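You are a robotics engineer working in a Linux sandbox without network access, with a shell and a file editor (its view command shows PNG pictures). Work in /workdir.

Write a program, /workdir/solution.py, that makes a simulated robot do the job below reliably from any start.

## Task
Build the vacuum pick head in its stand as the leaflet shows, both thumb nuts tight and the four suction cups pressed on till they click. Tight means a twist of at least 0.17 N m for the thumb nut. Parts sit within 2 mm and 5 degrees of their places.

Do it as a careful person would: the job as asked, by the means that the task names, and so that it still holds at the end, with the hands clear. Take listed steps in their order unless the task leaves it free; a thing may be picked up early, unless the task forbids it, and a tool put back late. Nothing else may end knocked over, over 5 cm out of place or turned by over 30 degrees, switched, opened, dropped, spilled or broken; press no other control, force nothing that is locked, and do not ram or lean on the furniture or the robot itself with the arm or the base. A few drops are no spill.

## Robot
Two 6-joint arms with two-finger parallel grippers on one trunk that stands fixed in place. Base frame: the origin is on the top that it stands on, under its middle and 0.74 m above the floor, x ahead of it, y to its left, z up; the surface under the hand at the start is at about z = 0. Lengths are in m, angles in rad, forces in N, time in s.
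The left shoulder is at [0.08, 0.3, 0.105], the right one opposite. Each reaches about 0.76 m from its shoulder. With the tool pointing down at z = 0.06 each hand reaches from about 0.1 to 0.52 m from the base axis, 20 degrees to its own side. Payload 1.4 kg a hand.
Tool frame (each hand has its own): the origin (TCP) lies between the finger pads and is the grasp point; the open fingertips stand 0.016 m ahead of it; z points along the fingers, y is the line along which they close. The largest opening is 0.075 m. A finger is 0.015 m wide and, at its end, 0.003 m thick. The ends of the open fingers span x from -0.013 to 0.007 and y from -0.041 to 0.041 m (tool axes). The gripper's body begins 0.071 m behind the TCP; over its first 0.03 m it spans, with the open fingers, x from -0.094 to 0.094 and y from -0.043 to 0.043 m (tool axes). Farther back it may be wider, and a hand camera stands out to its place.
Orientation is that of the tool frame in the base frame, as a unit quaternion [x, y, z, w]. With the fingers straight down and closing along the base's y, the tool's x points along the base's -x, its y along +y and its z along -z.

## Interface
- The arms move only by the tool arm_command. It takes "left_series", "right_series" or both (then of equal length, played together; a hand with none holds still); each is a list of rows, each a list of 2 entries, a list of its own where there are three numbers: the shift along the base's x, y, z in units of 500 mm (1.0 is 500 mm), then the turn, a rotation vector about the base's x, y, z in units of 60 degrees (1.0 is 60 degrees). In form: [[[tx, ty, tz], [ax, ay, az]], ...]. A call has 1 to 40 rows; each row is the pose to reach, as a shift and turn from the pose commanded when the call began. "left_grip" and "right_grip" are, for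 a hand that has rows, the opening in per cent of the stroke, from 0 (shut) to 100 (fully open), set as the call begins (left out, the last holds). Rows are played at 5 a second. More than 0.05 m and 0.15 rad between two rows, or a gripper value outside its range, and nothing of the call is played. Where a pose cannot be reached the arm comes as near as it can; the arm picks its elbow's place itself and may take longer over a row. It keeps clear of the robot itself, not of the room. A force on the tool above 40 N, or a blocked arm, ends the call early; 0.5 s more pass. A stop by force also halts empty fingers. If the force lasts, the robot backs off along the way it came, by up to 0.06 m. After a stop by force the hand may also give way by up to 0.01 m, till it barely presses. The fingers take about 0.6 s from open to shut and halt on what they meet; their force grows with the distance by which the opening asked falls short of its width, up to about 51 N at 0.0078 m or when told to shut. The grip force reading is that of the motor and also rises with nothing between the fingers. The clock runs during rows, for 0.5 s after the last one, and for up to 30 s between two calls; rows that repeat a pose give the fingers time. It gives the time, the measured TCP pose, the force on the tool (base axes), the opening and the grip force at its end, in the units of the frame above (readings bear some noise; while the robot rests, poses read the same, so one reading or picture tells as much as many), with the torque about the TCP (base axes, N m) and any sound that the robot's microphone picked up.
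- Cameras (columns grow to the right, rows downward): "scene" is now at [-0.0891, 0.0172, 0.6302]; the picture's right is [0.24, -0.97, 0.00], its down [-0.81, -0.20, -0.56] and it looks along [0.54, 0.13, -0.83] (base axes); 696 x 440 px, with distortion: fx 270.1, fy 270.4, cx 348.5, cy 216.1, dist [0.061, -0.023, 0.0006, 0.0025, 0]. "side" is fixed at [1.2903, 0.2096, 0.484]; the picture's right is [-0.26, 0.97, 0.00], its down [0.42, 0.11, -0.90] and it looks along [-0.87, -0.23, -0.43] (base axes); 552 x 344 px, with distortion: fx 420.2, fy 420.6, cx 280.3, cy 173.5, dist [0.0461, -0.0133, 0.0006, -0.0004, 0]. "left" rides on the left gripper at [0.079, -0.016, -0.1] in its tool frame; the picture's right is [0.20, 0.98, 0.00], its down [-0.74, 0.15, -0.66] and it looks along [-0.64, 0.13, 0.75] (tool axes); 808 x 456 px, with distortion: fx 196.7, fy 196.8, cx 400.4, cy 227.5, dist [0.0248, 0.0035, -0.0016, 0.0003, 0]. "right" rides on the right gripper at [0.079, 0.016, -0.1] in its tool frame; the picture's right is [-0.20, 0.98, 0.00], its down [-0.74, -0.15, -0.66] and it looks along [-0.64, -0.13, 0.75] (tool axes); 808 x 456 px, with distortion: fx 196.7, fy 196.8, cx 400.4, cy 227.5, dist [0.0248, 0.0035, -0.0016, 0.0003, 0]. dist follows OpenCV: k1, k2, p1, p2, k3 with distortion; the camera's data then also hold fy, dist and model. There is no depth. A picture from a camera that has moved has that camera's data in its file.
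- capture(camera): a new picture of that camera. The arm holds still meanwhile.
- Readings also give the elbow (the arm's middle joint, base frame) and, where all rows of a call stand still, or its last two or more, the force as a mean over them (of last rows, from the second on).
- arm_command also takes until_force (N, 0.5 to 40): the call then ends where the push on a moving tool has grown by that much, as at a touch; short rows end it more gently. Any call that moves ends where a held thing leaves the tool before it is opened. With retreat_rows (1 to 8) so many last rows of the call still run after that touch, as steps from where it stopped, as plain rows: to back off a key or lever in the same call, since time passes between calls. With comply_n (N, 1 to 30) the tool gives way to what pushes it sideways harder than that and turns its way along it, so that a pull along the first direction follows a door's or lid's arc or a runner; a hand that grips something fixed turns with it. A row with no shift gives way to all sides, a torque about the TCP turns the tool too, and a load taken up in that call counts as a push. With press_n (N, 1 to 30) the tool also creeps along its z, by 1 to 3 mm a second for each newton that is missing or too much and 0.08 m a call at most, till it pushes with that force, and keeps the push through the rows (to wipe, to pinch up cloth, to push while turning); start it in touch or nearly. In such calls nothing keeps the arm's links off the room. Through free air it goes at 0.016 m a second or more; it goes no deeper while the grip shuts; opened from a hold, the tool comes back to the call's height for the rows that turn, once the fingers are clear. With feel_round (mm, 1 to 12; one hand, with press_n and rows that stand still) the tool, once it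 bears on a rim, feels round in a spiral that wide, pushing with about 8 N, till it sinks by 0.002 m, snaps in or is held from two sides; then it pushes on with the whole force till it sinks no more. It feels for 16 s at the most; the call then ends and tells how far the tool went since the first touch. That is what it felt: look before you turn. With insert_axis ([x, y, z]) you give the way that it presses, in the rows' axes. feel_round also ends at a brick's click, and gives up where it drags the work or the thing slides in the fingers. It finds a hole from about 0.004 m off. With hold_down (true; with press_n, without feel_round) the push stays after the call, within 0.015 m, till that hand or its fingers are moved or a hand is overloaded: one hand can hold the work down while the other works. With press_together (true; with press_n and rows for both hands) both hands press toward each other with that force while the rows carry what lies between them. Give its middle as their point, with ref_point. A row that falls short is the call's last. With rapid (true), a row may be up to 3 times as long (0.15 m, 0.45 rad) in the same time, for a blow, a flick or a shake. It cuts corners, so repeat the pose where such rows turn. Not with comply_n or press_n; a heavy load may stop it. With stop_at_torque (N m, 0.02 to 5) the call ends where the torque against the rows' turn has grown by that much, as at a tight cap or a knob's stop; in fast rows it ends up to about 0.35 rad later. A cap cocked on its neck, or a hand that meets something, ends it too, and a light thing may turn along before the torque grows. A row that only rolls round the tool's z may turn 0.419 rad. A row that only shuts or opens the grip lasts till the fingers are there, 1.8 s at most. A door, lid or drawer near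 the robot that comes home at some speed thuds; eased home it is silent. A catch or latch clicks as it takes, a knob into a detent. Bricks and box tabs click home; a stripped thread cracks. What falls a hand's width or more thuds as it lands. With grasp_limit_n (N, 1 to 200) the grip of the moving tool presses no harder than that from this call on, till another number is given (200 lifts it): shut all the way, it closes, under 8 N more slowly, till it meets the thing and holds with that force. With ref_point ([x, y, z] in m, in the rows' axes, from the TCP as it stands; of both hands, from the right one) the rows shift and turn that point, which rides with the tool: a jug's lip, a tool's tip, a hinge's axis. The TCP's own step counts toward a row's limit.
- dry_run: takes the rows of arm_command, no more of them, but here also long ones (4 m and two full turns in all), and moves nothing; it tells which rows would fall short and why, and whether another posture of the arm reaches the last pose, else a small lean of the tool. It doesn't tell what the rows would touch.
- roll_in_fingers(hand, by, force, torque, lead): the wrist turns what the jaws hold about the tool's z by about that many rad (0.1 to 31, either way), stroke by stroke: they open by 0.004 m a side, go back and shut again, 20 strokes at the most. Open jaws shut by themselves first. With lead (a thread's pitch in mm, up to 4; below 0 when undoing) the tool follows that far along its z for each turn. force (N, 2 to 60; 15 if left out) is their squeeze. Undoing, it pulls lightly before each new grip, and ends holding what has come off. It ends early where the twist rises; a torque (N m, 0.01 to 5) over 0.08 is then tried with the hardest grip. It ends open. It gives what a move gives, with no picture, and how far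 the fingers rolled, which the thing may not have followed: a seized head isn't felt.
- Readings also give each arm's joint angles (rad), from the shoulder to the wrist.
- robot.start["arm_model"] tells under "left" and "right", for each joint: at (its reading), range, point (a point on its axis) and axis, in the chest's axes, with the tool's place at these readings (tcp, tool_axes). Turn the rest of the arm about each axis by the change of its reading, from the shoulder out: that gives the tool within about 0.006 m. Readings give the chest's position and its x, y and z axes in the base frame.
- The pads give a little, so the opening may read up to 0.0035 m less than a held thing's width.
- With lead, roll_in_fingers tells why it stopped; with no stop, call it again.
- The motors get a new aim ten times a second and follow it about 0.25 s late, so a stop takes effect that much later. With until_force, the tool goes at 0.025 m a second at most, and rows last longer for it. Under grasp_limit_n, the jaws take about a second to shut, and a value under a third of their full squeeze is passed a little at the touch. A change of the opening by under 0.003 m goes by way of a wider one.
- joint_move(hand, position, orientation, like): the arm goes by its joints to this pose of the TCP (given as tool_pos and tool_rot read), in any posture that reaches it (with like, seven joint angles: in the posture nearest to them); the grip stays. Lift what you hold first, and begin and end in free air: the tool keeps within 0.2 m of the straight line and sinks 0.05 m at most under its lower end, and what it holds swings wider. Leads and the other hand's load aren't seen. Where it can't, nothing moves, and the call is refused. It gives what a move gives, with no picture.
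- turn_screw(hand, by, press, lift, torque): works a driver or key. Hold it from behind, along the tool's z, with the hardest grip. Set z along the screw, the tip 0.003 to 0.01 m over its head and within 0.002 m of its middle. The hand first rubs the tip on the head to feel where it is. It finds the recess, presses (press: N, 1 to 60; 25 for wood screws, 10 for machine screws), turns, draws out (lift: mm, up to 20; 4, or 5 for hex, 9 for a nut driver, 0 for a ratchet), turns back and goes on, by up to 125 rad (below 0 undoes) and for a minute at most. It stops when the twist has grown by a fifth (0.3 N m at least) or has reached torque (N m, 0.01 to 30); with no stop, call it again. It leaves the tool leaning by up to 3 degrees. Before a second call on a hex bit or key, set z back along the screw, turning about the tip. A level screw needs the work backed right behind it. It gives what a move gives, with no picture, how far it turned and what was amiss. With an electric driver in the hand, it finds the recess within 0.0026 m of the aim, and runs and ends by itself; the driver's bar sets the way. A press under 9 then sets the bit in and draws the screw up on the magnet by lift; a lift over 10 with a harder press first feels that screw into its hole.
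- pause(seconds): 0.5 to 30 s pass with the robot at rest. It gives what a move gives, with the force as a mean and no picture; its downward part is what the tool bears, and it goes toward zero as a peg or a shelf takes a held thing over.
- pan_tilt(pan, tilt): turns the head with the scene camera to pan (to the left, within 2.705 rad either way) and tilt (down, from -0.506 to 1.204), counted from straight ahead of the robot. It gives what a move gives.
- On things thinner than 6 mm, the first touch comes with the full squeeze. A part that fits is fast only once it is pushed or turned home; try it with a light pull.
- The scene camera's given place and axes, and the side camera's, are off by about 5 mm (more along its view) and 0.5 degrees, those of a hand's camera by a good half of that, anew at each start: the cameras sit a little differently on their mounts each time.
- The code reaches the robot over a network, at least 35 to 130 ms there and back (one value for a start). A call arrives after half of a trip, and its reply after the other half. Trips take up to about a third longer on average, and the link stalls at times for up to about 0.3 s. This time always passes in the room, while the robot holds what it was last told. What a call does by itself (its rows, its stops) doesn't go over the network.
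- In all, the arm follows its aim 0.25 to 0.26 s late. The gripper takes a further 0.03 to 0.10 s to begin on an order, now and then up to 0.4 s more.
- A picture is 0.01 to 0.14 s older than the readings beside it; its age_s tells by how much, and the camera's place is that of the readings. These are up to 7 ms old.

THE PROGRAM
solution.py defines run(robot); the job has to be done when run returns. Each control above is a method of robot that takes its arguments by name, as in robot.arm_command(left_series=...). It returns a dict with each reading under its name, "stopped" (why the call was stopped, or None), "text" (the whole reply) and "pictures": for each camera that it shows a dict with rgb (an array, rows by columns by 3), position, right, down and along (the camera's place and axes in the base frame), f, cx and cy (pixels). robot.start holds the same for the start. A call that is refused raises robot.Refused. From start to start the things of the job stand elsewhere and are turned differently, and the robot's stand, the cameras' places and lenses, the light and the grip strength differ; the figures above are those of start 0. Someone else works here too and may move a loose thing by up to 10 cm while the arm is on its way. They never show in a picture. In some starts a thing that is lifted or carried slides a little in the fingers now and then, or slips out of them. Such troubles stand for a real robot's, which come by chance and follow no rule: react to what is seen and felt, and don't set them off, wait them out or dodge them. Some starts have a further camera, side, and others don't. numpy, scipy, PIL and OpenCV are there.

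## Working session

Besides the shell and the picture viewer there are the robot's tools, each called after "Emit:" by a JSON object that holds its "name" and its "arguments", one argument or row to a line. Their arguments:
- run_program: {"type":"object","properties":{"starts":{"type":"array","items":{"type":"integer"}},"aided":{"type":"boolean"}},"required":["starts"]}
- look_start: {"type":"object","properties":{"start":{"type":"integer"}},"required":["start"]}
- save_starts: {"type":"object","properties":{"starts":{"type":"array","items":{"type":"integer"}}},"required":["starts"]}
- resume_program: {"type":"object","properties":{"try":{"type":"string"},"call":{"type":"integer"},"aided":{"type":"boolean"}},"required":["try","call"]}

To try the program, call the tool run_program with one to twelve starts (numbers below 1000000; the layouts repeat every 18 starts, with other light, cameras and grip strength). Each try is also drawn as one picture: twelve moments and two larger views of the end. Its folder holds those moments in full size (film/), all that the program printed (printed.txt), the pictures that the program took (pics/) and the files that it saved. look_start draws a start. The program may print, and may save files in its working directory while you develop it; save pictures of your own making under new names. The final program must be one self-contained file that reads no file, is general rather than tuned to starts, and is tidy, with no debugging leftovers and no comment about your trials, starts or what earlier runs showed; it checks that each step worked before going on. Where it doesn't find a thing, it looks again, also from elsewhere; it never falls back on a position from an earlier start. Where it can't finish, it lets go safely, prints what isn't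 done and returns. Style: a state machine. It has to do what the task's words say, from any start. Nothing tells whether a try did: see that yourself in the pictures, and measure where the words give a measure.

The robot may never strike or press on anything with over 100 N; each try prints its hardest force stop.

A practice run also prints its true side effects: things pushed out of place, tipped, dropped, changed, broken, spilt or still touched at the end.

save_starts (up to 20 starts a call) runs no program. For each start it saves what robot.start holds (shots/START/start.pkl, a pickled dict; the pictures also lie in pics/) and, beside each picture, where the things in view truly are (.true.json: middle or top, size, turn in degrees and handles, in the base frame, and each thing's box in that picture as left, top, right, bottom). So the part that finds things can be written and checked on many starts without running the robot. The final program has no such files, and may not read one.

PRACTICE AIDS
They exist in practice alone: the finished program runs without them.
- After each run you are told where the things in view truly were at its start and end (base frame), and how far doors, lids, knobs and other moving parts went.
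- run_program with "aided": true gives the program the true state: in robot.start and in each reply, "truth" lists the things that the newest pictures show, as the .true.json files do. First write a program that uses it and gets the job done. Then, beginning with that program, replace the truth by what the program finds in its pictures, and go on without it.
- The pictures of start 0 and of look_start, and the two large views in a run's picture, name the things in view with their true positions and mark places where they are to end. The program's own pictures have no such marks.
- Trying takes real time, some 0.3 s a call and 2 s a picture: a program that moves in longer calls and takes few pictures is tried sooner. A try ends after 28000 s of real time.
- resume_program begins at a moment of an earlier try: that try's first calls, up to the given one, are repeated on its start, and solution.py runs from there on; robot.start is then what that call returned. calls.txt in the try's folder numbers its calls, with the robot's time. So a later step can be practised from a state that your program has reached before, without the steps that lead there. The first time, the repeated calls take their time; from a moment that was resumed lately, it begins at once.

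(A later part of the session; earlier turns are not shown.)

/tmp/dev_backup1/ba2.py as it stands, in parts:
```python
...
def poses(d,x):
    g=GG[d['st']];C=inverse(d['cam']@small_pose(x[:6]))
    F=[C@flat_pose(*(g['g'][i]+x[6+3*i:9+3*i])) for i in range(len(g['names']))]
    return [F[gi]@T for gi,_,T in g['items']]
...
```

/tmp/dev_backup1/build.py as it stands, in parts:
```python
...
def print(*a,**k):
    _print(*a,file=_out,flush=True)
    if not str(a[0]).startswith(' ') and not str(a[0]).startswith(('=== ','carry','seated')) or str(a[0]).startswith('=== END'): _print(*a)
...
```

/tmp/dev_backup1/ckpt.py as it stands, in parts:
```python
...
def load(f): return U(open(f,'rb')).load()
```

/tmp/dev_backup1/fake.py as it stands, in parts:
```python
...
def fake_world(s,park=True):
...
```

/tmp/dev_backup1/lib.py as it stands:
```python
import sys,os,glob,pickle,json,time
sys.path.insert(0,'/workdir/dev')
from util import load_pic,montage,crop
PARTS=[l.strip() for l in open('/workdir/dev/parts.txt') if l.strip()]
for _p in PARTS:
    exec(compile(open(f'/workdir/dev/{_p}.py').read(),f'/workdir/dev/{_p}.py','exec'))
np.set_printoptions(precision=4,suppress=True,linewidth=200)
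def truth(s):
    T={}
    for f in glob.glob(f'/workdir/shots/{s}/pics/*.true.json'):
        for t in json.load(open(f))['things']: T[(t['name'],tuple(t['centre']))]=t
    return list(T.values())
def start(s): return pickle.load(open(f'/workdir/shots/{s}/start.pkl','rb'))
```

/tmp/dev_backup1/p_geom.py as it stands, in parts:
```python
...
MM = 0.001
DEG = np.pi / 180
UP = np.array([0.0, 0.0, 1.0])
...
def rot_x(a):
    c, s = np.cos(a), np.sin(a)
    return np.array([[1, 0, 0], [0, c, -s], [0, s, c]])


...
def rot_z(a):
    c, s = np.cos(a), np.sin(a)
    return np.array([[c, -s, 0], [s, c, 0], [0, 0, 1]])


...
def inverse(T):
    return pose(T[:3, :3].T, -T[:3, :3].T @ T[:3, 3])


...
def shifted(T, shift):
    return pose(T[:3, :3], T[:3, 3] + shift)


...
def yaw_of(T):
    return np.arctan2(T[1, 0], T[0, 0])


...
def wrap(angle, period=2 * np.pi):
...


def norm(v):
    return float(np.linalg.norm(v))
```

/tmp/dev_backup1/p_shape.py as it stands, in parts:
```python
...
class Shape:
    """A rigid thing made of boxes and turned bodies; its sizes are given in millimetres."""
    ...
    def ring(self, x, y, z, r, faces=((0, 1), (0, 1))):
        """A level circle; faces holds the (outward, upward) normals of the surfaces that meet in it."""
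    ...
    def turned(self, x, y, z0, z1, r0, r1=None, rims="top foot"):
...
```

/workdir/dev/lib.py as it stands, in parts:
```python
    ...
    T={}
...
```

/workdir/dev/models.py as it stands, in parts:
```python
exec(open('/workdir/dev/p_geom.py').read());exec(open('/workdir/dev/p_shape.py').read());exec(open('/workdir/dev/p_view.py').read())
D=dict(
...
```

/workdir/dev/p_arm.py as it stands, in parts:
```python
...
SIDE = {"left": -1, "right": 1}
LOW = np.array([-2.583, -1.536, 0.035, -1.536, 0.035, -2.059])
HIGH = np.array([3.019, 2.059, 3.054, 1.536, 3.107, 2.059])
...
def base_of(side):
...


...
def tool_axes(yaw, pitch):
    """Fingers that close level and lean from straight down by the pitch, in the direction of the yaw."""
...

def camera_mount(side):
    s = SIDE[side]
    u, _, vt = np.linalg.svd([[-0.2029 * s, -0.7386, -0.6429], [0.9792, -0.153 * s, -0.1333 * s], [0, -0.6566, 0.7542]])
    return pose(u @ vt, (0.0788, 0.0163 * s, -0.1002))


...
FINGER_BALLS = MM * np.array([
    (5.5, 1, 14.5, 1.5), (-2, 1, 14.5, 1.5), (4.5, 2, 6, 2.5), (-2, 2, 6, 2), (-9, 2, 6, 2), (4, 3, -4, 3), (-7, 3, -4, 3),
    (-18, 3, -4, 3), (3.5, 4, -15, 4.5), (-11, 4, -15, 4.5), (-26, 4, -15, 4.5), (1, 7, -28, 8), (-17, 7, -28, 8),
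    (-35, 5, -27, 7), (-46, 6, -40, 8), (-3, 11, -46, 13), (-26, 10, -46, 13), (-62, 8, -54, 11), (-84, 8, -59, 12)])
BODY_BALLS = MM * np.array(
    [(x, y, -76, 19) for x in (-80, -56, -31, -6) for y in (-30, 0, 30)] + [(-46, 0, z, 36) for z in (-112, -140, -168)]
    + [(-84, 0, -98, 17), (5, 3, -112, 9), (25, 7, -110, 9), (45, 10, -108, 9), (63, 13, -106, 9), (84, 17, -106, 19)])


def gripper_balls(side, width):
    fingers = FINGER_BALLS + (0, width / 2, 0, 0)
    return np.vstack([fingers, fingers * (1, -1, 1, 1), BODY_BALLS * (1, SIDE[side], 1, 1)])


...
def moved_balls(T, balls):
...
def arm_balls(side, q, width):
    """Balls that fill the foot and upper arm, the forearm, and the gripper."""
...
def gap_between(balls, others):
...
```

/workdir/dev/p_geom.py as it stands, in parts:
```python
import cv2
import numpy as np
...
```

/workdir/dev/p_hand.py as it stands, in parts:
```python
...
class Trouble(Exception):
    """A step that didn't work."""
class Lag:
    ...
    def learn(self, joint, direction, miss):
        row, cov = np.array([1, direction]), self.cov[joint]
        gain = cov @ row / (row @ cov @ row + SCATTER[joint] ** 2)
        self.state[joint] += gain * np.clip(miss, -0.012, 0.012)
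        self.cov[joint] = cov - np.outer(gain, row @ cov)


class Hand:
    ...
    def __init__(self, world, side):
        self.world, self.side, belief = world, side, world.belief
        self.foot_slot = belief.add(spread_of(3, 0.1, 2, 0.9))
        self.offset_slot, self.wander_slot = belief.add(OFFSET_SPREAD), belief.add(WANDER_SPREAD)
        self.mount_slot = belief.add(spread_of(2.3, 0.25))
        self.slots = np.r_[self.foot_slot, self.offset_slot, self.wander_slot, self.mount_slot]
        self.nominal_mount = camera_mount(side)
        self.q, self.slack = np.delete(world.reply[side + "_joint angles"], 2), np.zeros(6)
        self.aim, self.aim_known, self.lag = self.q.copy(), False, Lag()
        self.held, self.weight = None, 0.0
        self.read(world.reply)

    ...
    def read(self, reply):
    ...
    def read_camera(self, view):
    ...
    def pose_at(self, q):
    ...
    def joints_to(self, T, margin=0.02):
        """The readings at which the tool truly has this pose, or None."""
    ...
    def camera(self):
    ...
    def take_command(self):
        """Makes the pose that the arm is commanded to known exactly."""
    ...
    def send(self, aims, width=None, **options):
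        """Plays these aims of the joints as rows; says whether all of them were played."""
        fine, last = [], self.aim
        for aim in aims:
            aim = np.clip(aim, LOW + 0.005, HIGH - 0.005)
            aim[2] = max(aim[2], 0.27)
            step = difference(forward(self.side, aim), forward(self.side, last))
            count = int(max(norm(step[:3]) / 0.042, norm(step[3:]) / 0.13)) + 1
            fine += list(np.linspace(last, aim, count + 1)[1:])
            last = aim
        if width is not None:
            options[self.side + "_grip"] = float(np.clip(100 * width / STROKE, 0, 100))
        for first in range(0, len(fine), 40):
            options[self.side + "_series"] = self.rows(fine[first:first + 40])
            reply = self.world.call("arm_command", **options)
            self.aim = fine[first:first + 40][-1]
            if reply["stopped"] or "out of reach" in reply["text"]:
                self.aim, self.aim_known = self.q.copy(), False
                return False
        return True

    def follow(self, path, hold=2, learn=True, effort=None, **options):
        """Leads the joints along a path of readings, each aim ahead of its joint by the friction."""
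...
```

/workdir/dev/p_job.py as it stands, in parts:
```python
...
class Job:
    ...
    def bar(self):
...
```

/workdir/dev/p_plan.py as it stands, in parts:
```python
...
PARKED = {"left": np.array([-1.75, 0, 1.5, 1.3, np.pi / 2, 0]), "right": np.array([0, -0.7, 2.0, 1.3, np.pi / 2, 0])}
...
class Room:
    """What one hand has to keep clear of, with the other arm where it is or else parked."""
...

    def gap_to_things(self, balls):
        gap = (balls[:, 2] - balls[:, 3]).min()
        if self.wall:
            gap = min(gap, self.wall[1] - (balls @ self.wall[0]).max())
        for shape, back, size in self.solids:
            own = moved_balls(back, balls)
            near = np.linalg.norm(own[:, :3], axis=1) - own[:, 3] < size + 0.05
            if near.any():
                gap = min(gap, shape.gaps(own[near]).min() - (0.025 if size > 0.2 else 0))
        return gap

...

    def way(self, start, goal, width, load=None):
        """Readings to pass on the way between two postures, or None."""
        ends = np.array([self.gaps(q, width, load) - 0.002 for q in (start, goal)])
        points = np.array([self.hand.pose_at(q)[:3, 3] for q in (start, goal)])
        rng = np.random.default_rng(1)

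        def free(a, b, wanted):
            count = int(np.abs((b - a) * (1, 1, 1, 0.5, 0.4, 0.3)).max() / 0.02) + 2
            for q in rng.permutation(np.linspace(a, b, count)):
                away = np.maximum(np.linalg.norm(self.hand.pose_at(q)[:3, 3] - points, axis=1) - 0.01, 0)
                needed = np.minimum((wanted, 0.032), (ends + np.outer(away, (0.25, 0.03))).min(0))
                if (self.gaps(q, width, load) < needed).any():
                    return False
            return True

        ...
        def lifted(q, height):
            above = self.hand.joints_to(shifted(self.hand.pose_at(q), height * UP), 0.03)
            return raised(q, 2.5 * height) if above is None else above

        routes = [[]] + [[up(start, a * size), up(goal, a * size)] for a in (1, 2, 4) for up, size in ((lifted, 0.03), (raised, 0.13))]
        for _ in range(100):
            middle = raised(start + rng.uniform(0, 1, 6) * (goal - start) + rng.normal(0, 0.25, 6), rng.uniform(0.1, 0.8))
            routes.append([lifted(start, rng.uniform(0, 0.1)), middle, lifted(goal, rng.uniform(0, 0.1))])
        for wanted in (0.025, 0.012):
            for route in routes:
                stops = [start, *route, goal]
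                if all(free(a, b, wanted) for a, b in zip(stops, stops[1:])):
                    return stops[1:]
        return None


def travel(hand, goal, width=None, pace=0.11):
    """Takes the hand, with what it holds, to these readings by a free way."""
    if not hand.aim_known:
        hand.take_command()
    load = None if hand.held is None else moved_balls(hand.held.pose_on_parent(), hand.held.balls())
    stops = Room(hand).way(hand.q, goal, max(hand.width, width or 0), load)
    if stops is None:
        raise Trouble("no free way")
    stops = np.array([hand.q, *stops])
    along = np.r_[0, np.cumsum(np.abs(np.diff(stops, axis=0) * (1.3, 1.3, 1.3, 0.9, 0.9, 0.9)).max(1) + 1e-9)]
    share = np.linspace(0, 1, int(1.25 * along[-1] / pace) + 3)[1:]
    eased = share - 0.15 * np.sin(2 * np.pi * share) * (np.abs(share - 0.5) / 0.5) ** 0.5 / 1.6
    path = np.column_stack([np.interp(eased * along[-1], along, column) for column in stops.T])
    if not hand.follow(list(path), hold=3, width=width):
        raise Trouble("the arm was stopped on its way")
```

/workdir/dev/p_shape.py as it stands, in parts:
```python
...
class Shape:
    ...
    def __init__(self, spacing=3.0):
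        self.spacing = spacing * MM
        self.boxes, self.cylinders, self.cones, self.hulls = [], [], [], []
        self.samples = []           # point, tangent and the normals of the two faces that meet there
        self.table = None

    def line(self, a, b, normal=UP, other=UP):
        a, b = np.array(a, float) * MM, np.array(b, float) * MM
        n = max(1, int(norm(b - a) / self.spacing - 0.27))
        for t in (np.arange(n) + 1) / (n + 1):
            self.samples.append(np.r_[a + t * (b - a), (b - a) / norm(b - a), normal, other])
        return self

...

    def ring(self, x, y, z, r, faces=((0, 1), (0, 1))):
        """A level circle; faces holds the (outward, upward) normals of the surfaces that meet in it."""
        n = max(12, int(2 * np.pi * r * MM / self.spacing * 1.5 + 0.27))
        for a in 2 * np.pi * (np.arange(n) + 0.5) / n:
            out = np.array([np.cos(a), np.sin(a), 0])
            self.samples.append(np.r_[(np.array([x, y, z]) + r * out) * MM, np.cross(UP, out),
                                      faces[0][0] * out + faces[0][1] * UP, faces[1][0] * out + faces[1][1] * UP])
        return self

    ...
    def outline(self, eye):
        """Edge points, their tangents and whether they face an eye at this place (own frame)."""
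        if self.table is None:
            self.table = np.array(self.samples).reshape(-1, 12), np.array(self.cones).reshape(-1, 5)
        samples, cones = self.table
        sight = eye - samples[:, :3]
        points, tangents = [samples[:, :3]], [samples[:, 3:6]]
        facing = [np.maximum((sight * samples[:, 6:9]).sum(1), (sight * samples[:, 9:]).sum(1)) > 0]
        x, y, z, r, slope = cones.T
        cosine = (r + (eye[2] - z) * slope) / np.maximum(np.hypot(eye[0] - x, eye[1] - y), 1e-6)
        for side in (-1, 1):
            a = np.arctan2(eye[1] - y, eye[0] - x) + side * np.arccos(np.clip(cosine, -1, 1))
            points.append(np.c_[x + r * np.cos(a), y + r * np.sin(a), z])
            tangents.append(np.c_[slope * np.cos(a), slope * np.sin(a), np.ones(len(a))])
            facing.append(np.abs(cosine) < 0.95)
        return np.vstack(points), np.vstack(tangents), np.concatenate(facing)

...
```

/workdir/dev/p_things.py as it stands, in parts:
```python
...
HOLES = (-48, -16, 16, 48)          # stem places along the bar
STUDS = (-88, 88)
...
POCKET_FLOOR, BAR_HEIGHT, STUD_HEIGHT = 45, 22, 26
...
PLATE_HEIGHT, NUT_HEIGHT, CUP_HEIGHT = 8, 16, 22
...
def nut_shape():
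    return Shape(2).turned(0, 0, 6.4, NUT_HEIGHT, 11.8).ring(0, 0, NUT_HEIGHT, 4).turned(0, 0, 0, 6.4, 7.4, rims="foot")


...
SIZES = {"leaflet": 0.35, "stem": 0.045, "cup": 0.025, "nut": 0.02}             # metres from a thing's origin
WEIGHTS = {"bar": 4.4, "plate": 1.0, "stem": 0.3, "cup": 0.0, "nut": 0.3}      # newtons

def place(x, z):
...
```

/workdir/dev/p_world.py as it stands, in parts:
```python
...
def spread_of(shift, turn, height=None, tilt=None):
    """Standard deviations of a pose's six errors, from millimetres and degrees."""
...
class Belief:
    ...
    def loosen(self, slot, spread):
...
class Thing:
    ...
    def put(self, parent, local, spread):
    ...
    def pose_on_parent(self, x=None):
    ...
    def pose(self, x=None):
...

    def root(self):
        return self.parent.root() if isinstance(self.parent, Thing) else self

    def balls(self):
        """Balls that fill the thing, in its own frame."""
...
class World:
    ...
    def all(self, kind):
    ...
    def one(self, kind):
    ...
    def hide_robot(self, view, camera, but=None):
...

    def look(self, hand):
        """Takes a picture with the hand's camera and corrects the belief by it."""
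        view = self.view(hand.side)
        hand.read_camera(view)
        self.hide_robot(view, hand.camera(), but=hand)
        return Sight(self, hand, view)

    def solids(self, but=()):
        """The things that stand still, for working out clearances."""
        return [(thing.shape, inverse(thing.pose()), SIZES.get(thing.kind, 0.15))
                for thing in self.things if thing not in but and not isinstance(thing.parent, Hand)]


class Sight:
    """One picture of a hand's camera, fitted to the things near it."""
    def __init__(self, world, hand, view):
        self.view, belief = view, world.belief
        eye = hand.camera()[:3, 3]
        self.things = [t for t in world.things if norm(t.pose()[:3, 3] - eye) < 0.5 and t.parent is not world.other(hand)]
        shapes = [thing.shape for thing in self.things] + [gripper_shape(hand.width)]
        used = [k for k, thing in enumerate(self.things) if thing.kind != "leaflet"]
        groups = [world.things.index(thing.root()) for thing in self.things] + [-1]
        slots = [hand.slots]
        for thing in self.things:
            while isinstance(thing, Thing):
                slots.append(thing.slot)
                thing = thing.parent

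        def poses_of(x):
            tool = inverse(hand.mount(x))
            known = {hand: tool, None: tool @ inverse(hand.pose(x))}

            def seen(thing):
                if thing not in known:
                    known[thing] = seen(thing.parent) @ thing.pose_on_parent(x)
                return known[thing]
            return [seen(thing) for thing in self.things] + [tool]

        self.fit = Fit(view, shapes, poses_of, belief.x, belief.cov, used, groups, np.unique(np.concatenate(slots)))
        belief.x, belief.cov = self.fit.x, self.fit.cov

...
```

```bash
cd /workdir/dev; cat t_far2.py | cut -c1-240; cat ckpt.py; python3 -c "
import pickle
log=pickle.load(open('/workdir/runs/017_start9/log.pkl','rb'));print(log[-2][3].keys())"
```

```text
exec(open('/workdir/dev/lib.py').read());exec(open('/workdir/dev/fake.py').read())
kind=sys.argv[1]
for s in map(int,sys.argv[2:]):
    w=fake_world(s);part=w.one(kind)
    if w.one('leaflet') is None: continue
    for side,h in w.hands.items():
        room=Room(h,but=[part],parked=True);P=part.pose();sg=-np.sign(P[:3,0]@(P[:3,3]-base_of(side)));out=[]
        for z in ((6,12,16) if kind=='bar' else (3,)):
            best=None
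            for x in (0,20,40,50,60,70,80,90,97):
                for pitch in np.arange(40,80,2.5)*DEG:
                    g=Grasp((sg*x,0,z),36 if kind=='bar' else 30,pitch,np.pi*(sg>0),flat=True);T=g.tool(P)
                    q=h.joints_to(T,0.0);q2=h.joints_to(shifted(T,.03*UP),0.0)
                    if q is None or q2 is None or q[2]<0.24+0.35: continue
                    body=moved_balls(inverse(P)@T,gripper_balls(side,.048)[2*len(FINGER_BALLS):])
                    gap=min(room.gap(q,.048),part.shape.gaps(body).min())
                    if gap>0.001 and (best is None or q[2]>best[2]): best=(x,pitch/DEG,q[2],gap*1e3)
                if best: break
            out.append(f'z{z}: '+('x%d p%.0f bend%.2f gap%.0f'%(best[0],best[1],best[2]-.24,best[3]) if best else '-'))
        if any('x' in o for o in out) or side=='left': print(s,side,' | '.join(out))
import pickle,io
G={}
def make(name):
    c=G[name];return c.__new__(c)
class P(pickle.Pickler):
    def persistent_id(s,o):
        if o is G.get('_robot'): return 'robot'
    def reducer_override(s,o):
        n=type(o).__name__
        if G.get(n) is type(o):
            if n in('View','Sight','Fit'): return (type(None),())
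            return (make,(n,),o.__dict__)
        return NotImplemented
class U(pickle.Unpickler):
    def persistent_load(s,i): return G['_robot']
def save(o,f):
    with open(f,'wb') as h: P(h).dump(o)
def load(f): return U(open(f,'rb')).load()
dict_keys(['stopped', 'text', 'time', 'left_tool_pos', 'left_tool_rot', 'left_contact_force', 'left_moment', 'left_width', 'left_finger_force', 'left_joint angles', 'left_elbow', 'right_tool_pos', 'right_tool_rot', 'right_contact_force', 'right_moment', 'right_width', 'right_finger_force', 'right_joint angles', 'right_elbow', "left joints allow a turn about the tool's z of", 'chest position', 'chest axes', 'head pan, tilt', 'stopped in row 23 (left hand)'])
```

```bash
cd /workdir/dev; mkdir -p old; cp p_*.py old/; python3 - <<'E'
def sub(f,a,b,n=1):
    s=open(f).read();assert s.count(a)>=1,(f,a);open(f,'w').write(s.replace(a,b) if n==0 else s.replace(a,b,n))
sub('p_arm.py','(84, 17, -106, 19)','(84, 17, -106, 16)')
sub('p_arm.py','''def camera_mount(side):''','''def heading_of(tool):
    return np.arctan2(-tool[0, 1], tool[1, 1])


def camera_mount(side):''')
# silhouette-only rims
sub('p_shape.py','''# point, tangent and the normals of the two faces that meet there''','''# point, tangent, the normals of the two faces that meet there, and whether it is rounded''')
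sub('p_shape.py','normal, other])','normal, other, 0])')
sub('p_shape.py','''    def ring(self, x, y, z, r, faces=((0, 1), (0, 1))):
        """A level circle; faces holds the (outward, upward) normals of the surfaces that meet in it."""''','''    def ring(self, x, y, z, r, faces=((0, 1), (0, 1)), rounded=False):
        """A level circle; faces holds the (outward, upward) normals of the surfaces that meet in it.

        A rounded one shows only where it is the thing's silhouette."""''')
sub('p_shape.py','faces[1][0] * out + faces[1][1] * UP])','faces[1][0] * out + faces[1][1] * UP, rounded])')
sub('p_shape.py','reshape(-1, 12)','reshape(-1, 13)')
sub('p_shape.py','''        facing = [np.maximum((sight * samples[:, 6:9]).sum(1), (sight * samples[:, 9:]).sum(1)) > 0]''','''        first, second = (sight * samples[:, 6:9]).sum(1) > 0, (sight * samples[:, 9:12]).sum(1) > 0
        facing = [np.where(samples[:, 12] > 0, first ^ second, first | second)]''')
sub('p_things.py','''    return Shape(2).turned(0, 0, 6.4, NUT_HEIGHT, 11.8).ring(0, 0, NUT_HEIGHT, 4).turned(0, 0, 0, 6.4, 7.4, rims="foot")''',
'''    shape = Shape(2).turned(0, 0, 6.4, NUT_HEIGHT - 0.7, 11.8, rims="foot").turned(0, 0, 0, 6.4, 7.4, rims="foot")
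    return shape.ring(0, 0, NUT_HEIGHT - 0.4, 11.6, ((1, 0), (0, 1)), rounded=True).ring(0, 0, NUT_HEIGHT, 4)''')
# hand
sub('p_hand.py','''        self.state[joint] += gain * np.clip(miss, -0.012, 0.012)''','''        self.state[joint] = np.clip(self.state[joint] + gain * np.clip(miss, -0.012, 0.012), (-0.02, -0.006), (0.02, 0.008))''')
sub('p_hand.py','''        self.held, self.weight = None, 0.0''','''        self.held, self.weight, self.shunned = None, 0.0, []''')
sub('p_hand.py','''"""Plays these aims of the joints as rows; says whether all of them were played."""''','''"""Plays these aims of the joints as rows; says whether they were played without the stop that was asked for."""''')
sub('p_hand.py','''            count = int(max(norm(step[:3]) / 0.042, norm(step[3:]) / 0.13)) + 1''','''            count = int(max(norm(step[:3]) / 0.042, norm(step[3:]) / 0.14)) + 1''')
sub('p_hand.py','''            if reply["stopped"] or "out of reach" in reply["text"]:
                self.aim, self.aim_known = self.q.copy(), False
                return False
''','''            if reply["stopped"] or "out of reach" in reply["text"]:
                self.aim, self.aim_known = self.q.copy(), False
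                if "torque grew" in reply["text"]:
                    return False
                raise Trouble(reply["stopped"] or "the arm can't get there")
''')
# world
s=open('p_world.py').read()
a=s.index('    def root(self):')
s=s[:a]+'''    def doubt(self, amount):
        """Allows for the thing having shifted by about so many millimetres, in the ways that are open to it."""
        if isinstance(self.parent, Hand):
            pads = inverse(self.pose_on_parent()) @ pose(p=(2 * MM, 0, 6 * MM))
            ways = np.block([[pads[:3, :3], np.cross(pads[:3, 3], pads[:3, :3].T).T], [np.zeros((3, 3)), pads[:3, :3]]])
            ways = ways * amount * np.r_[np.array([1, 0.2, 1]) * MM, np.array([0.4, PIVOTS[self.kind], 0.4]) * DEG]
            self.belief.cov[np.ix_(self.slot, self.slot)] += ways @ ways.T
        else:
            self.belief.loosen(self.slot, amount * spread_of(1, 0.5 * (self.kind not in ROUND), 0, 0))

'''+s[a:]
a=s.index('    def look(self, hand):');b=s.index('    def solids(')
s=s[:a]+'''    def look(self, hand, thing=None, doubt=4):
        """Takes a picture with the hand's camera, corrects the belief by it and says whether it shows the thing.

        Where the thing's outline is found only in part, it is sought farther off too."""
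        view, belief = self.view(hand.side), self.belief
        hand.read_camera(view)
        self.hide_robot(view, hand.camera(), but=hand)
        sight, thing = Sight(self, hand, view), thing or hand.held
        if thing is not None and doubt and sight.support(thing) < 0.8:
            cov = belief.cov.copy()
            (thing if thing is hand.held else thing.root()).doubt(doubt)
            wider, belief.cov = Sight(self, hand, view), cov
            if wider.support(thing) > sight.support(thing) + 0.12:
                sight = wider
        self.sight, shown = sight, thing is None or sight.support(thing) > 0.45
        if shown and sight.fit.support()[0] > 0.45:
            belief.x, belief.cov = sight.fit.x, sight.fit.cov
        return shown

'''+s[b:]
a=s.index('        belief.x, belief.cov = self.fit.x, self.fit.cov')
s=s[:a]+'''
    def support(self, thing):
        """The share of this thing's outline that was found."""
        return self.fit.support([k for k, other in enumerate(self.things) if other is thing])[0]
'''
s=s.replace("        self.view, belief = view, world.belief\n        eye","        self.view, belief = view, world.belief\n        eye")
open('p_world.py','w').write(s)
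sub('p_things.py','''WEIGHTS =''','''ROUND = ("stem", "cup", "nut")
PIVOTS = {"bar": 2, "plate": 2, "stem": 2, "cup": 0.6, "nut": 0.4}              # degrees for a millimetre's slip in the fingers
WEIGHTS =''')
# plan
s=open('p_plan.py').read()
a=s.index('    def gap_to_things');b=s.index('    def way(')
s=s[:a]+'''    def gaps_to_things(self, balls):
        gaps = balls[:, 2] - balls[:, 3]
        if self.wall:
            gaps = np.minimum(gaps, self.wall[1] - balls @ self.wall[0])
        for shape, back, size in self.solids:
            own = moved_balls(back, balls)
            near = np.linalg.norm(own[:, :3], axis=1) - own[:, 3] < size + 0.05
            if near.any():
                gaps[near] = np.minimum(gaps[near], shape.gaps(own[near]) - (0.025 if size > 0.2 else 0))
        return gaps

    def gaps(self, q, width, load=None):
        """At these readings, the clearance of the fingertips and of the rest from the things, and that from the robot itself."""
        upper, fore, gripper = (moved_balls(self.foot, b) for b in arm_balls(self.hand.side, q + self.offsets, width))
        if load is not None:
            gripper = np.vstack([gripper, moved_balls(self.hand.pose_at(q), load)])
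        moving = np.vstack([gripper, fore, upper[5:]])
        gaps = self.gaps_to_things(moving)
        own = min(gap_between(gripper, upper), gap_between(moving, self.fixed))
        return np.array([gaps[:FINGERTIP_BALLS].min(), gaps[FINGERTIP_BALLS:].min(), own])

    def risk(self, q, width):
        """A cost for how narrow things are at these readings, and for postures like those that have failed."""
        tips, rest, own = self.gaps(q, width)
        if min(tips, rest) < 0.0005 or own < 0.012:
            return np.inf
        failed = sum(2 * np.exp(-(norm(q - other) / 0.35) ** 2) for other in self.hand.shunned)
        return 0.002 / (tips + 0.001) + 0.008 / (rest + 0.003) + 4 * np.exp(-own / 0.015) + failed

'''+s[b:]
s=s.replace("needed = np.minimum((wanted, 0.032), (ends + np.outer(away, (0.25, 0.03))).min(0))","needed = np.minimum(wanted, (ends + np.outer(away, (0.25, 0.25, 0.1))).min(0))")
s=s.replace("for wanted in (0.025, 0.012):","for wanted in ((0.025, 0.025, 0.05), (0.012, 0.012, 0.03)):")
s=s.replace('''    if not hand.follow(list(path), hold=3, width=width):
        raise Trouble("the arm was stopped on its way")
''','''    hand.follow(list(path), hold=3, width=width)


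def park(hand):
    if np.abs(hand.q - PARKED[hand.side]).max() > 0.2:
        travel(hand, PARKED[hand.side])
''')
s=s.replace('''    if not hand.aim_known:
        hand.take_command()
    load''','''    if goal is None:
        raise Trouble("a pose is out of reach")
    if not hand.aim_known:
        hand.take_command()
    load''')
open('p_plan.py','w').write(s)
sub('p_arm.py','''def gripper_balls(side, width):
    fingers = FINGER_BALLS + (0, width / 2, 0, 0)
    return np.vstack([fingers, fingers * (1, -1, 1, 1), BODY_BALLS * (1, SIDE[side], 1, 1)])''','''FINGERTIP_BALLS = 22        # so many of the gripper's balls are those of the fingers' ends


def gripper_balls(side, width):
    fingers = FINGER_BALLS + (0, width / 2, 0, 0)
    return np.vstack([np.hstack([fingers, fingers * (1, -1, 1, 1)]).reshape(-1, 4), BODY_BALLS * (1, SIDE[side], 1, 1)])''')
sub('p_arm.py','''(84, 17, -106, 16)])


FINGERTIP''','''(84, 17, -106, 16)])
FINGERTIP''')
E
cat > p_grasp.py <<'E'

# ---------------------------------------------------------------- ways to hold the parts

SPARE_OPENING = 0.012
LIFT = {"bar": 0.04, "plate": 0.03, "stem": 0.036, "cup": 0.025, "nut": 0.025}      # how far a part is raised from its place
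HOVER = {"bar": 0.03, "plate": 0.058, "stem": 0.03, "cup": 0.028, "nut": 0.025}     # how high it arrives over its seat


class Grasp:
    """A way to hold a part: where the fingertips pinch it (mm), and how the tool leans and turns on it."""

    def __init__(self, at, width, pitch, yaw=None, roll=0.0, flat=False, cost=0.0):
        self.at, self.width, self.pitch, self.yaw, self.roll = np.array(at) * MM, width * MM, pitch, yaw, roll
        self.flat, self.cost = flat, cost
        self.tip = np.array([1.5 + 5 * np.sin(pitch), 0, 14]) * MM

    def tool(self, part_pose, heading=None, taking=False):
        """The tool's pose on the part; on a round part it has the heading, in the base frame, that is given."""
        yaw = heading - yaw_of(part_pose) if self.yaw is None else self.yaw
        R = rot_z(yaw) @ rot_x(self.roll * taking) @ tool_axes(0, self.pitch)
        return part_pose @ pose(R, self.at - R @ self.tip)

    def above(self, tool, height, taking=False):
        """The tool's pose so high over the given one; a long part is approached and lifted along a slant."""
        return shifted(tool, height * (UP - 0.4 * tool[:3, 2] * (1, 1, 0) * (taking and self.flat)))


class Hold(Grasp):
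    """A grasp with the part as it truly sits in the fingers."""

    def __init__(self, grasp, part):
        self.__dict__.update(grasp.__dict__, part=part)

    def tool(self, part_pose, heading=None, taking=False):
        back = inverse(self.part.pose_on_parent())
        turn = 0.0 if heading is None else heading - heading_of(part_pose @ back)
        return part_pose @ pose(rot_z(turn)) @ back


def grasps_for(kind):
    pitches = np.r_[-25:51:5, 53:69:3] * DEG
    if kind in ROUND:
        height, width = {"stem": (15, 12), "cup": (8.5, 20), "nut": (6, 24)}[kind]
        grasps = [Grasp((0, 0, height), width, pitch, cost=abs(pitch - 10 * DEG)) for pitch in pitches]
        return sorted(grasps, key=lambda grasp: grasp.cost)
    grasps = []
    for x, yaw, pitch in product((0, -20, 20, -40, 40, -55, 55, -70, 70, -80, 80, -90, 90), (0, np.pi), pitches):
        cost = abs(pitch - 10 * DEG) + abs(x) / 60
        if kind == "plate":
            grasps += [Grasp((x, 0, 3), 30, pitch, yaw, roll, True, cost + 4 * abs(roll)) for roll in np.r_[-30:31:10] * DEG]
        else:
            heights = (6, 13, 16) if abs(x) < 50 else (13, 16)
            grasps += [Grasp((x, 0, z), 36, pitch, yaw, flat=True, cost=cost + (x / 70) ** 2 + (z - 6) ** 2 / 120) for z in heights]
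    if kind == "bar":
        grasps += [Grasp((x, 0, BAR_HEIGHT + 5), 8, pitch, yaw, cost=4 + abs(pitch))
                   for x, yaw, pitch in product(STUDS, (-np.pi / 2, np.pi / 2), pitches[5:])]
    return sorted(grasps, key=lambda grasp: grasp.cost)


def strain_of(q):
    """A cost for a posture near the joints' limits, a straight elbow or a bent wrist."""
    return 0.03 / min((q - LOW).min(), (HIGH - q).min()) + 0.4 / (q[2] - 0.24) ** 2 + 0.1 * abs(q[5]) + 0.2 * abs(q[4] - np.pi / 2)


def headings_at(hand, point, step):
    out = point - base_of(hand.side)
    return np.arctan2(out[1], out[0]) + np.arange(-120, 121, step) * DEG


class Station:
    """A place where a hand takes or leaves a part, with the poses that the part may have there."""

    def __init__(self, hand, part, poses, taking):
        self.hand, self.part, self.poses, self.taking = hand, part, poses, taking
        self.room, self.lift = Room(hand, but=[part], parked=True), (LIFT if taking else HOVER)[part.kind]

    def options(self, grasp):
        """The postures in reach with this grasp, the most comfortable first."""
        options = []
        for part_pose, heading in product(self.poses, [None] if grasp.yaw is not None else headings_at(self.hand, self.poses[0][:3, 3], 10)):
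            tool = grasp.tool(part_pose, heading, self.taking)
            low = self.hand.joints_to(tool, 0.04)
            high = None if low is None else self.hand.joints_to(grasp.above(tool, self.lift, self.taking), 0.04)
            if high is not None:
                options.append((max(strain_of(low), strain_of(high)), part_pose, heading, tool, low, high))
        return sorted(options, key=lambda option: option[0])

    def best(self, grasp, limit=np.inf):
        """The cost, part pose and heading of the best way to be here with this grasp."""
        best, opening = (np.inf, None, None), grasp.width + SPARE_OPENING
        body = gripper_balls(self.hand.side, opening)[2 * len(FINGER_BALLS):]
        for cost, part_pose, heading, tool, low, high in self.options(grasp):
            if cost > min(best[0], limit):
                break
            if self.part.shape.gaps(moved_balls(inverse(part_pose) @ tool, body)).min() < 0.0005:
                continue
            risk = self.room.risk(low, opening)
            if cost + risk < best[0]:
                best = min(best, (cost + max(risk, self.room.risk(high, opening)), part_pose, heading), key=lambda b: b[0])
        return best


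class Carry:
    """The best hand and grasp for taking a part from where it is to one of some poses."""

    def __init__(self, world, part, goals):
        self.part, self.cost = part, np.inf
        for hand in world.hands.values():
            source, target = Station(hand, part, [part.pose()], True), Station(hand, part, goals, False)
            for grasp in grasps_for(part.kind):
                if grasp.cost > self.cost:
                    break
                taking, _, heading = source.best(grasp, self.cost - grasp.cost)
                cost = grasp.cost + taking
                if cost < self.cost:
                    cost += target.best(grasp, self.cost - cost)[0]
                if cost < self.cost:
                    self.cost, self.hand, self.grasp, self.heading = cost, hand, grasp, heading

    def tool(self, height=0.0):
        """The tool's pose for taking the part, or so high over it."""
        return self.grasp.above(self.grasp.tool(self.part.pose(), self.heading, True), height, True)


class Strokes:
    """The best hand, lean and range of headings for turning a nut on its stud."""

    def __init__(self, world, nut, seat):
        self.nut, self.worth = nut, 0.0
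        for hand, pitch in product(world.hands.values(), np.r_[0:61:5] * DEG):
            grasp, room, run = Grasp((0, 0, 7), 24, pitch), Room(hand, but=[nut], parked=True), []
            ease = np.cos(pitch) ** 2 - 0.2 * pitch
            for heading in headings_at(hand, seat[:3, 3], 5) if STROKE_ANGLE * ease > self.worth else ():
                low, high = (hand.joints_to(shifted(grasp.tool(seat, heading), z * UP), 0.05) for z in (0, 0.03))
                cost = np.inf if low is None or high is None else strain_of(low) + room.risk(low, NUT_OPENING)
                run = (run + [(heading, cost)])[-round(STROKE_ANGLE / (5 * DEG)) - 1:] if cost < 3.5 else []
                worth = (run[-1][0] - run[0][0]) * ease / (1 + 0.2 * np.mean([c for _, c in run])) if run else 0
                if worth > self.worth:
                    self.worth, self.hand, self.grasp, self.first, self.last = worth, hand, grasp, run[-1][0], run[0][0]
        if not self.worth:
            raise Trouble("no hand can turn the nut")

    def tool(self, heading, height=0.0):
        return shifted(self.grasp.tool(self.nut.pose(), heading), height * UP)

    def heading(self):
        middle = (self.first + self.last) / 2
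        return middle + wrap(heading_of(self.hand.pose()) - middle)

    def path(self, start, end, sink=0.0):
        """Readings for a swing round the nut, with the fingers following the thread by so much a turn."""
        headings = np.linspace(start, end, int(abs(end - start) / 0.125) + 2)[1:]
        path = [self.hand.joints_to(self.tool(h, sink * (h - start) / (2 * np.pi) - 0.0005), 0.0) for h in headings]
        if any(q is None for q in path):
            raise Trouble("a stroke is out of reach")
        return path


STROKE_ANGLE, NUT_OPENING = 170 * DEG, 0.038
E
sed -i 's/^import cv2$/from itertools import product\n\nimport cv2/' p_geom.py
cat > t_plan.py <<'E'
exec(open('/workdir/dev/lib.py').read());exec(open('/workdir/dev/fake.py').read())
def show(w,parts,parent,local):
    t=time.time();g=[parent.pose()@local];best=None
    for part in parts:
        c=Carry(w,part,g+[g[0]@pose(rot_z(np.pi))]*(part.kind in('bar','plate')))
        if best is None or c.cost<best.cost: best=c
        if c.cost<3.5: break
    c=best;part=c.part;part.put(parent,local,np.zeros(6));parts.remove(part)
    if c.cost==np.inf: return part.kind+' NONE'
    G=c.grasp;return f"{part.kind[:2]}:{c.hand.side[0]}{c.cost:.1f} p{G.pitch/DEG:.0f}"+(f" x{G.at[0]*1e3:.0f} z{G.at[2]*1e3:.0f} r{G.roll/DEG:.0f}" if G.yaw is not None else '')+(f'({time.time()-t:.0f}s)' if time.time()-t>6 else '')
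for s in map(int,sys.argv[1:]):
    w=fake_world(s);bar=w.one('bar');o=[show(w,[bar],w.one('stand'),place(0,45))]
    holes=sorted(HOLES,key=lambda x:-norm((bar.pose()@place(x,0))[:3,3]-w.one('block').pose()[:3,3]))
    P=w.all('stem')
    for x in holes: o.append(show(w,P,bar,place(x,22)))
    o.append(show(w,[w.one('plate')],bar,place(0,25)))
    P=w.all('nut')
    for x in STUDS:
        o.append(show(w,P,bar,place(x,40.5)));nut=[n for n in w.all('nut') if n not in P and abs(n.local[0,3]-x*MM)<1e-6][0];t=time.time()
        try: S=Strokes(w,nut,bar.pose()@place(x,33));o.append(f'T{S.hand.side[0]} p{S.grasp.pitch/DEG:.0f} {(S.first-S.last)/DEG:.0f}'+(f'({time.time()-t:.0f}s)' if time.time()-t>6 else ''))
        except Trouble: o.append('T NONE')
    P=w.all('cup')
    for x in holes: o.append(show(w,P,bar,place(x,22+35)))
    print(s,'|'.join(o),flush=True)
E
export OMP_NUM_THREADS=1; (python3 t_plan.py 0 1 2 3 4 5 6 7 8 > /tmp/a.txt 2>&1 &  python3 t_plan.py 9 10 11 12 13 14 15 16 17 > /tmp/b.txt 2>&1; wait); cat /tmp/a.txt /tmp/b.txt
```

```text
0 ba:l7.5 p65 x70 z16 r0|st:l2.1 p45|st:l2.0 p45|st:l1.9 p40|st:l1.9 p35|pl:l5.0 p50 x0 z3 r-20|nu:l3.6 p45|Tl p45 20|nu:l2.0 p30|Tl p20 130|cu:l2.4 p50|cu:l2.2 p45|cu:l2.1 p45|cu:l2.0 p40
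1 ba:r4.6 p59 x40 z6 r0|st:l2.1 p45|st:l1.9 p45|st:l1.8 p45|st:l1.9 p35|pl:l7.9 p45 x90 z3 r-30|nu:l3.6 p45(6s)|Tl p45 20|nu:l2.0 p30|Tl p20 130|cu:l2.5 p50|cu:l2.3 p45|cu:l2.2 p40|cu:l1.8 p40
2 ba:l2.8 p56 x0 z6 r0|st:l1.5 p25|st:l1.6 p40|st:l1.7 p40|st:l1.7 p35|pl:l4.5 p35 x0 z3 r-20(8s)|nu:l3.2 p-20|Tl p5 170|nu:l1.8 p10(6s)|Tl p0 170|cu:l1.6 p20(6s)|cu:l1.7 p20(7s)|cu:l1.7 p20(8s)|cu:l1.6 p15(7s)
3 ba:l2.4 p50 x0 z6 r0|st:l1.5 p25|st:l1.7 p40(6s)|st:l1.7 p40(7s)|st:l1.7 p30(6s)|pl:l2.6 p30 x0 z3 r0|nu:l2.1 p15|Tl p5 170|nu:l1.8 p10|Tl p0 170|cu:l1.7 p20(6s)|cu:l1.7 p20(8s)|cu:l1.7 p15(7s)|cu:l1.6 p15(6s)
4 ba:l2.1 p40 x0 z6 r0|st:l1.5 p25|st:l1.7 p40(6s)|st:l1.7 p35(7s)|st:l1.6 p30(6s)|pl:l2.2 p30 x0 z3 r0|nu:l2.0 p15|Tl p5 170|nu:l1.8 p10|Tl p0 170|cu:l1.6 p20(6s)|cu:l1.7 p20(7s)|cu:l1.7 p20(7s)|cu:l1.6 p15(6s)
5 ba:l2.3 p50 x0 z6 r0|st:l1.6 p25|st:l1.7 p35(7s)|st:l1.7 p35(7s)|st:l1.6 p30(6s)|pl:l2.5 p25 x0 z3 r0|nu:l2.0 p20(7s)|Tl p5 170|nu:l2.2 p30(7s)|Tl p0 170|cu:l1.6 p20(7s)|cu:l1.7 p20(7s)|cu:l1.7 p15(6s)|cu:l1.6 p15(6s)
6 ba:r5.6 p65 x55 z13 r0|st:l2.1 p50|st:l2.0 p50(6s)|st:l1.9 p45|st:l1.8 p35|pl:l4.3 p50 x90 z3 r0|nu:l3.6 p45(9s)|Tl p45 20|nu:l2.0 p30|Tl p20 130|cu:l2.4 p50|cu:l2.3 p45|cu:l2.1 p40|cu:l2.2 p40
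7 ba:l3.2 p59 x0 z6 r0|st:l1.5 p30|st:l1.6 p25|st:l1.6 p20(6s)|st:l1.5 p15|pl:l2.4 p40 x0 z3 r0|nu:l2.7 p0|Tl p0 170|nu:l2.6 p-5|Tl p0 170|cu:l1.5 p10|cu:l1.6 p10(6s)|cu:l1.6 p10|cu:l2.1 p10(6s)
8 ba:l4.8 p62 x40 z6 r0|st:l1.6 p25|st:l1.7 p40|st:l1.7 p35|st:l1.6 p35|pl:l2.2 p30 x0 z3 r0|nu:l2.3 p10|Tl p5 170|nu:l1.8 p10(6s)|Tl p0 170|cu:l1.6 p20|cu:l1.7 p20(6s)|cu:l1.7 p20|cu:l1.6 p15
9 ba:l1.1 p10 x0 z6 r0|st:r1.6 p30|st:r1.7 p30|st:r1.6 p25|st:r1.4 p15|pl:l1.8 p10 x0 z3 r0|nu:l1.8 p10|Tl p0 170|nu:r2.4 p0|Tl p0 170|cu:r2.0 p25|cu:r2.0 p20|cu:r2.0 p15|cu:r1.8 p10
10 ba:r5.0 p65 x40 z13 r0|st:l2.3 p45|st:l2.2 p45|st:l2.0 p45|st:l1.8 p35|pl:l7.2 p50 x0 z3 r-30|nu:l3.5 p45(7s)|Tl p45 20|nu:l1.9 p35|Tl p20 130|cu:l2.4 p50|cu:l2.3 p45|cu:l2.1 p40|cu:l1.9 p40
11 ba:l8.4 p50 x90 z16 r0|st:l1.9 p35|st:l1.8 p40|st:l1.8 p35|st:l2.1 p20|pl:l3.3 p50 x20 z3 r0|nu:l2.8 p40|Tl p35 90|nu:l1.8 p15(6s)|Tl p5 170|cu:l2.1 p35(7s)|cu:l2.0 p35(7s)|cu:l1.9 p30(7s)|cu:l1.7 p25
12 ba:l6.7 p50 x88 z27 r0|st:l1.6 p30|st:l1.7 p40(6s)|st:l1.7 p40(7s)|st:l1.6 p30|pl:l2.1 p20 x0 z3 r0|nu:l2.1 p15(7s)|Tl p5 170|nu:l1.7 p10|Tl p0 170|cu:l1.6 p20(7s)|cu:l1.7 p20(8s)|cu:l1.7 p20(8s)|cu:l1.6 p15(7s)
13 ba:l1.1 p10 x0 z6 r0|st:r1.7 p25|st:r1.7 p30|st:r1.6 p25|st:r1.5 p15|pl:l1.7 p10 x0 z3 r0|nu:l2.1 p20(7s)|Tl p0 170|nu:r1.8 p10(7s)|Tl p0 170|cu:l1.8 p25(7s)|cu:r1.9 p25(6s)|cu:r1.8 p20(6s)|cu:r1.7 p15
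14 ba:l1.1 p10 x0 z6 r0|st:r1.6 p30(6s)|st:r1.6 p30(7s)|st:r1.6 p30|st:r1.4 p25|pl:l2.5 p5 x-20 z3 r0(8s)|nu:l2.5 p40(6s)|Tl p0 170|nu:r2.7 p-15|Tl p0 170|cu:l1.9 p25(8s)|cu:r1.8 p25(7s)|cu:r1.7 p20(6s)|cu:r1.6 p15
15 ba:l2.6 p56 x0 z6 r0|st:l1.7 p30|st:l1.8 p40(6s)|st:l1.8 p35(7s)|st:l1.6 p35|pl:l2.5 p40 x0 z3 r0|nu:l2.0 p20|Tl p5 170|nu:l2.5 p35(6s)|Tl p0 170|cu:l1.6 p20|cu:l1.7 p20|cu:l1.7 p20(6s)|cu:l1.7 p10
16 ba:l7.9 p62 x80 z16 r0|st:l1.9 p35|st:l1.8 p40(6s)|st:l1.7 p40|st:l1.6 p30|pl:l2.6 p45 x0 z3 r0|nu:l2.6 p40|Tl p35 90|nu:l1.8 p15|Tl p5 170|cu:l2.1 p35|cu:l2.0 p35|cu:l1.9 p30|cu:l1.8 p25
17 ba:l6.7 p62 x88 z27 r0|st:l1.5 p25|st:l1.6 p40|st:l1.7 p40|st:l1.7 p30|pl:l2.1 p15 x0 z3 r0|nu:l1.9 p15|Tl p5 170|nu:l1.8 p10|Tl p0 170|cu:l1.6 p20(6s)|cu:l1.7 p20|cu:l1.7 p20(7s)|cu:l1.6 p15(6s)
```

```bash
cd /workdir/dev; cat > t_stroke.py <<'E'
exec(open('/workdir/dev/lib.py').read());exec(open('/workdir/dev/fake.py').read())
w=fake_world(0);bar=w.one('bar');z=np.zeros(6);bar.put(w.one('stand'),place(0,45),z);w.one('plate').put(bar,place(0,25),z)
for p,x in zip(w.all('stem'),HOLES):p.put(bar,place(x,22),z)
nut=w.all('nut')[0];seat=bar.pose()@place(-88,33);print(seat[:3,3])
for side in ('left','right'):
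  h=w.hands[side];room=Room(h,but=[nut],parked=True);H=headings_at(h,seat[:3,3],10)[6:-6];print(side,' '*2,' '.join(f'{a/DEG:7.0f}' for a in H))
  for pitch in np.r_[20:70:5]:
    g=Grasp((0,0,7),24,pitch*DEG);o=[]
    for a in H:
        q=h.joints_to(g.tool(seat,a),.03);q2=h.joints_to(shifted(g.tool(seat,a),.03*UP),.03)
        o.append('   -   ' if q is None else f"{q[2]-.24:.2f}{'/' if q2 is not None else '!'}{room.gaps(q,.038)[:2].min()*1e3:2.0f}")
    print(f'{pitch:7d}',' '.join(o))
E
python3 t_stroke.py
```

```text
[0.608 0.045 0.078]
left        -85     -75     -65     -55     -45     -35     -25     -15      -5       5      15      25      35
     20    -       -       -       -       -       -       -       -       -       -       -       -       -   
     25    -       -       -       -       -       -       -       -       -       -       -       -       -   
     30    -       -       -       -       -       -       -       -       -       -       -       -       -   
     35    -       -       -       -       -       -       -       -       -       -       -       -       -   
     40    -       -       -       -    0.30! 3 0.43! 4 0.46! 6 0.43! 6 0.30! 1    -       -       -       -   
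     45    -       -       -    0.49/ 2 0.65/ 1 0.73/ 1 0.75/ 5 0.73/ 1 0.65/-10 0.49/ 7    -       -       -   
     50    -       -    0.52/ 4 0.74/ 0 0.86/-2 0.93/-2 0.95/ 2 0.93/-1 0.86/-13 0.74/ 7 0.52/ 7    -       -   
     55    -    0.38! 6 0.73/ 4 0.92/-1 1.04/-4 1.10/-4 1.12/-0 1.10/-3 1.04/-13 0.92/ 3 0.73/ 6 0.38!-0    -   
     60    -    0.61/ 6 0.90/ 4 1.07/-1 1.18/-5 1.24/-7 1.26/-2 1.24/-11 1.18/-16 1.07/-1 0.90/ 5 0.61/-2    -   
     65 0.14! 6 0.78/ 6 1.04/ 5 1.20/-0 1.30/-4 1.36/-7 1.38/-2 1.36/-14 1.30/-18 1.20/-5 1.04/ 3 0.78/-3 0.14!-7
right        -28     -18      -8       2      12      22      32      42      52      62      72      82      92
     20    -       -       -       -       -       -       -       -       -       -       -       -       -   
     25    -       -       -       -       -       -       -       -       -       -       -       -       -   
     30    -       -       -       -       -       -       -       -       -       -       -       -       -   
     35    -       -       -       -       -       -       -       -       -       -       -       -       -   
     40    -       -       -       -       -       -       -       -       -       -       -       -       -   
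     45    -       -       -       -       -       -       -       -       -       -       -       -       -   
     50    -       -       -       -    0.35!-7 0.49/ 4 0.53/-1 0.49/-2 0.35!-1    -       -       -       -   
     55    -       -       -    0.47/-8 0.66/-6 0.75/ 1 0.78/-4 0.75/-4 0.66/-1 0.47/ 3    -       -       -   
     60    -       -    0.43/ 5 0.71/-16 0.86/-16 0.94/-0 0.96/-6 0.94/-7 0.86/-2 0.71/ 3 0.43/ 6    -       -   
     65    -       -    0.66/ 2 0.88/-18 1.01/-18 1.09/-1 1.11/-6 1.09/-5 1.01/-2 0.88/ 4 0.66/ 6    -       -   
```

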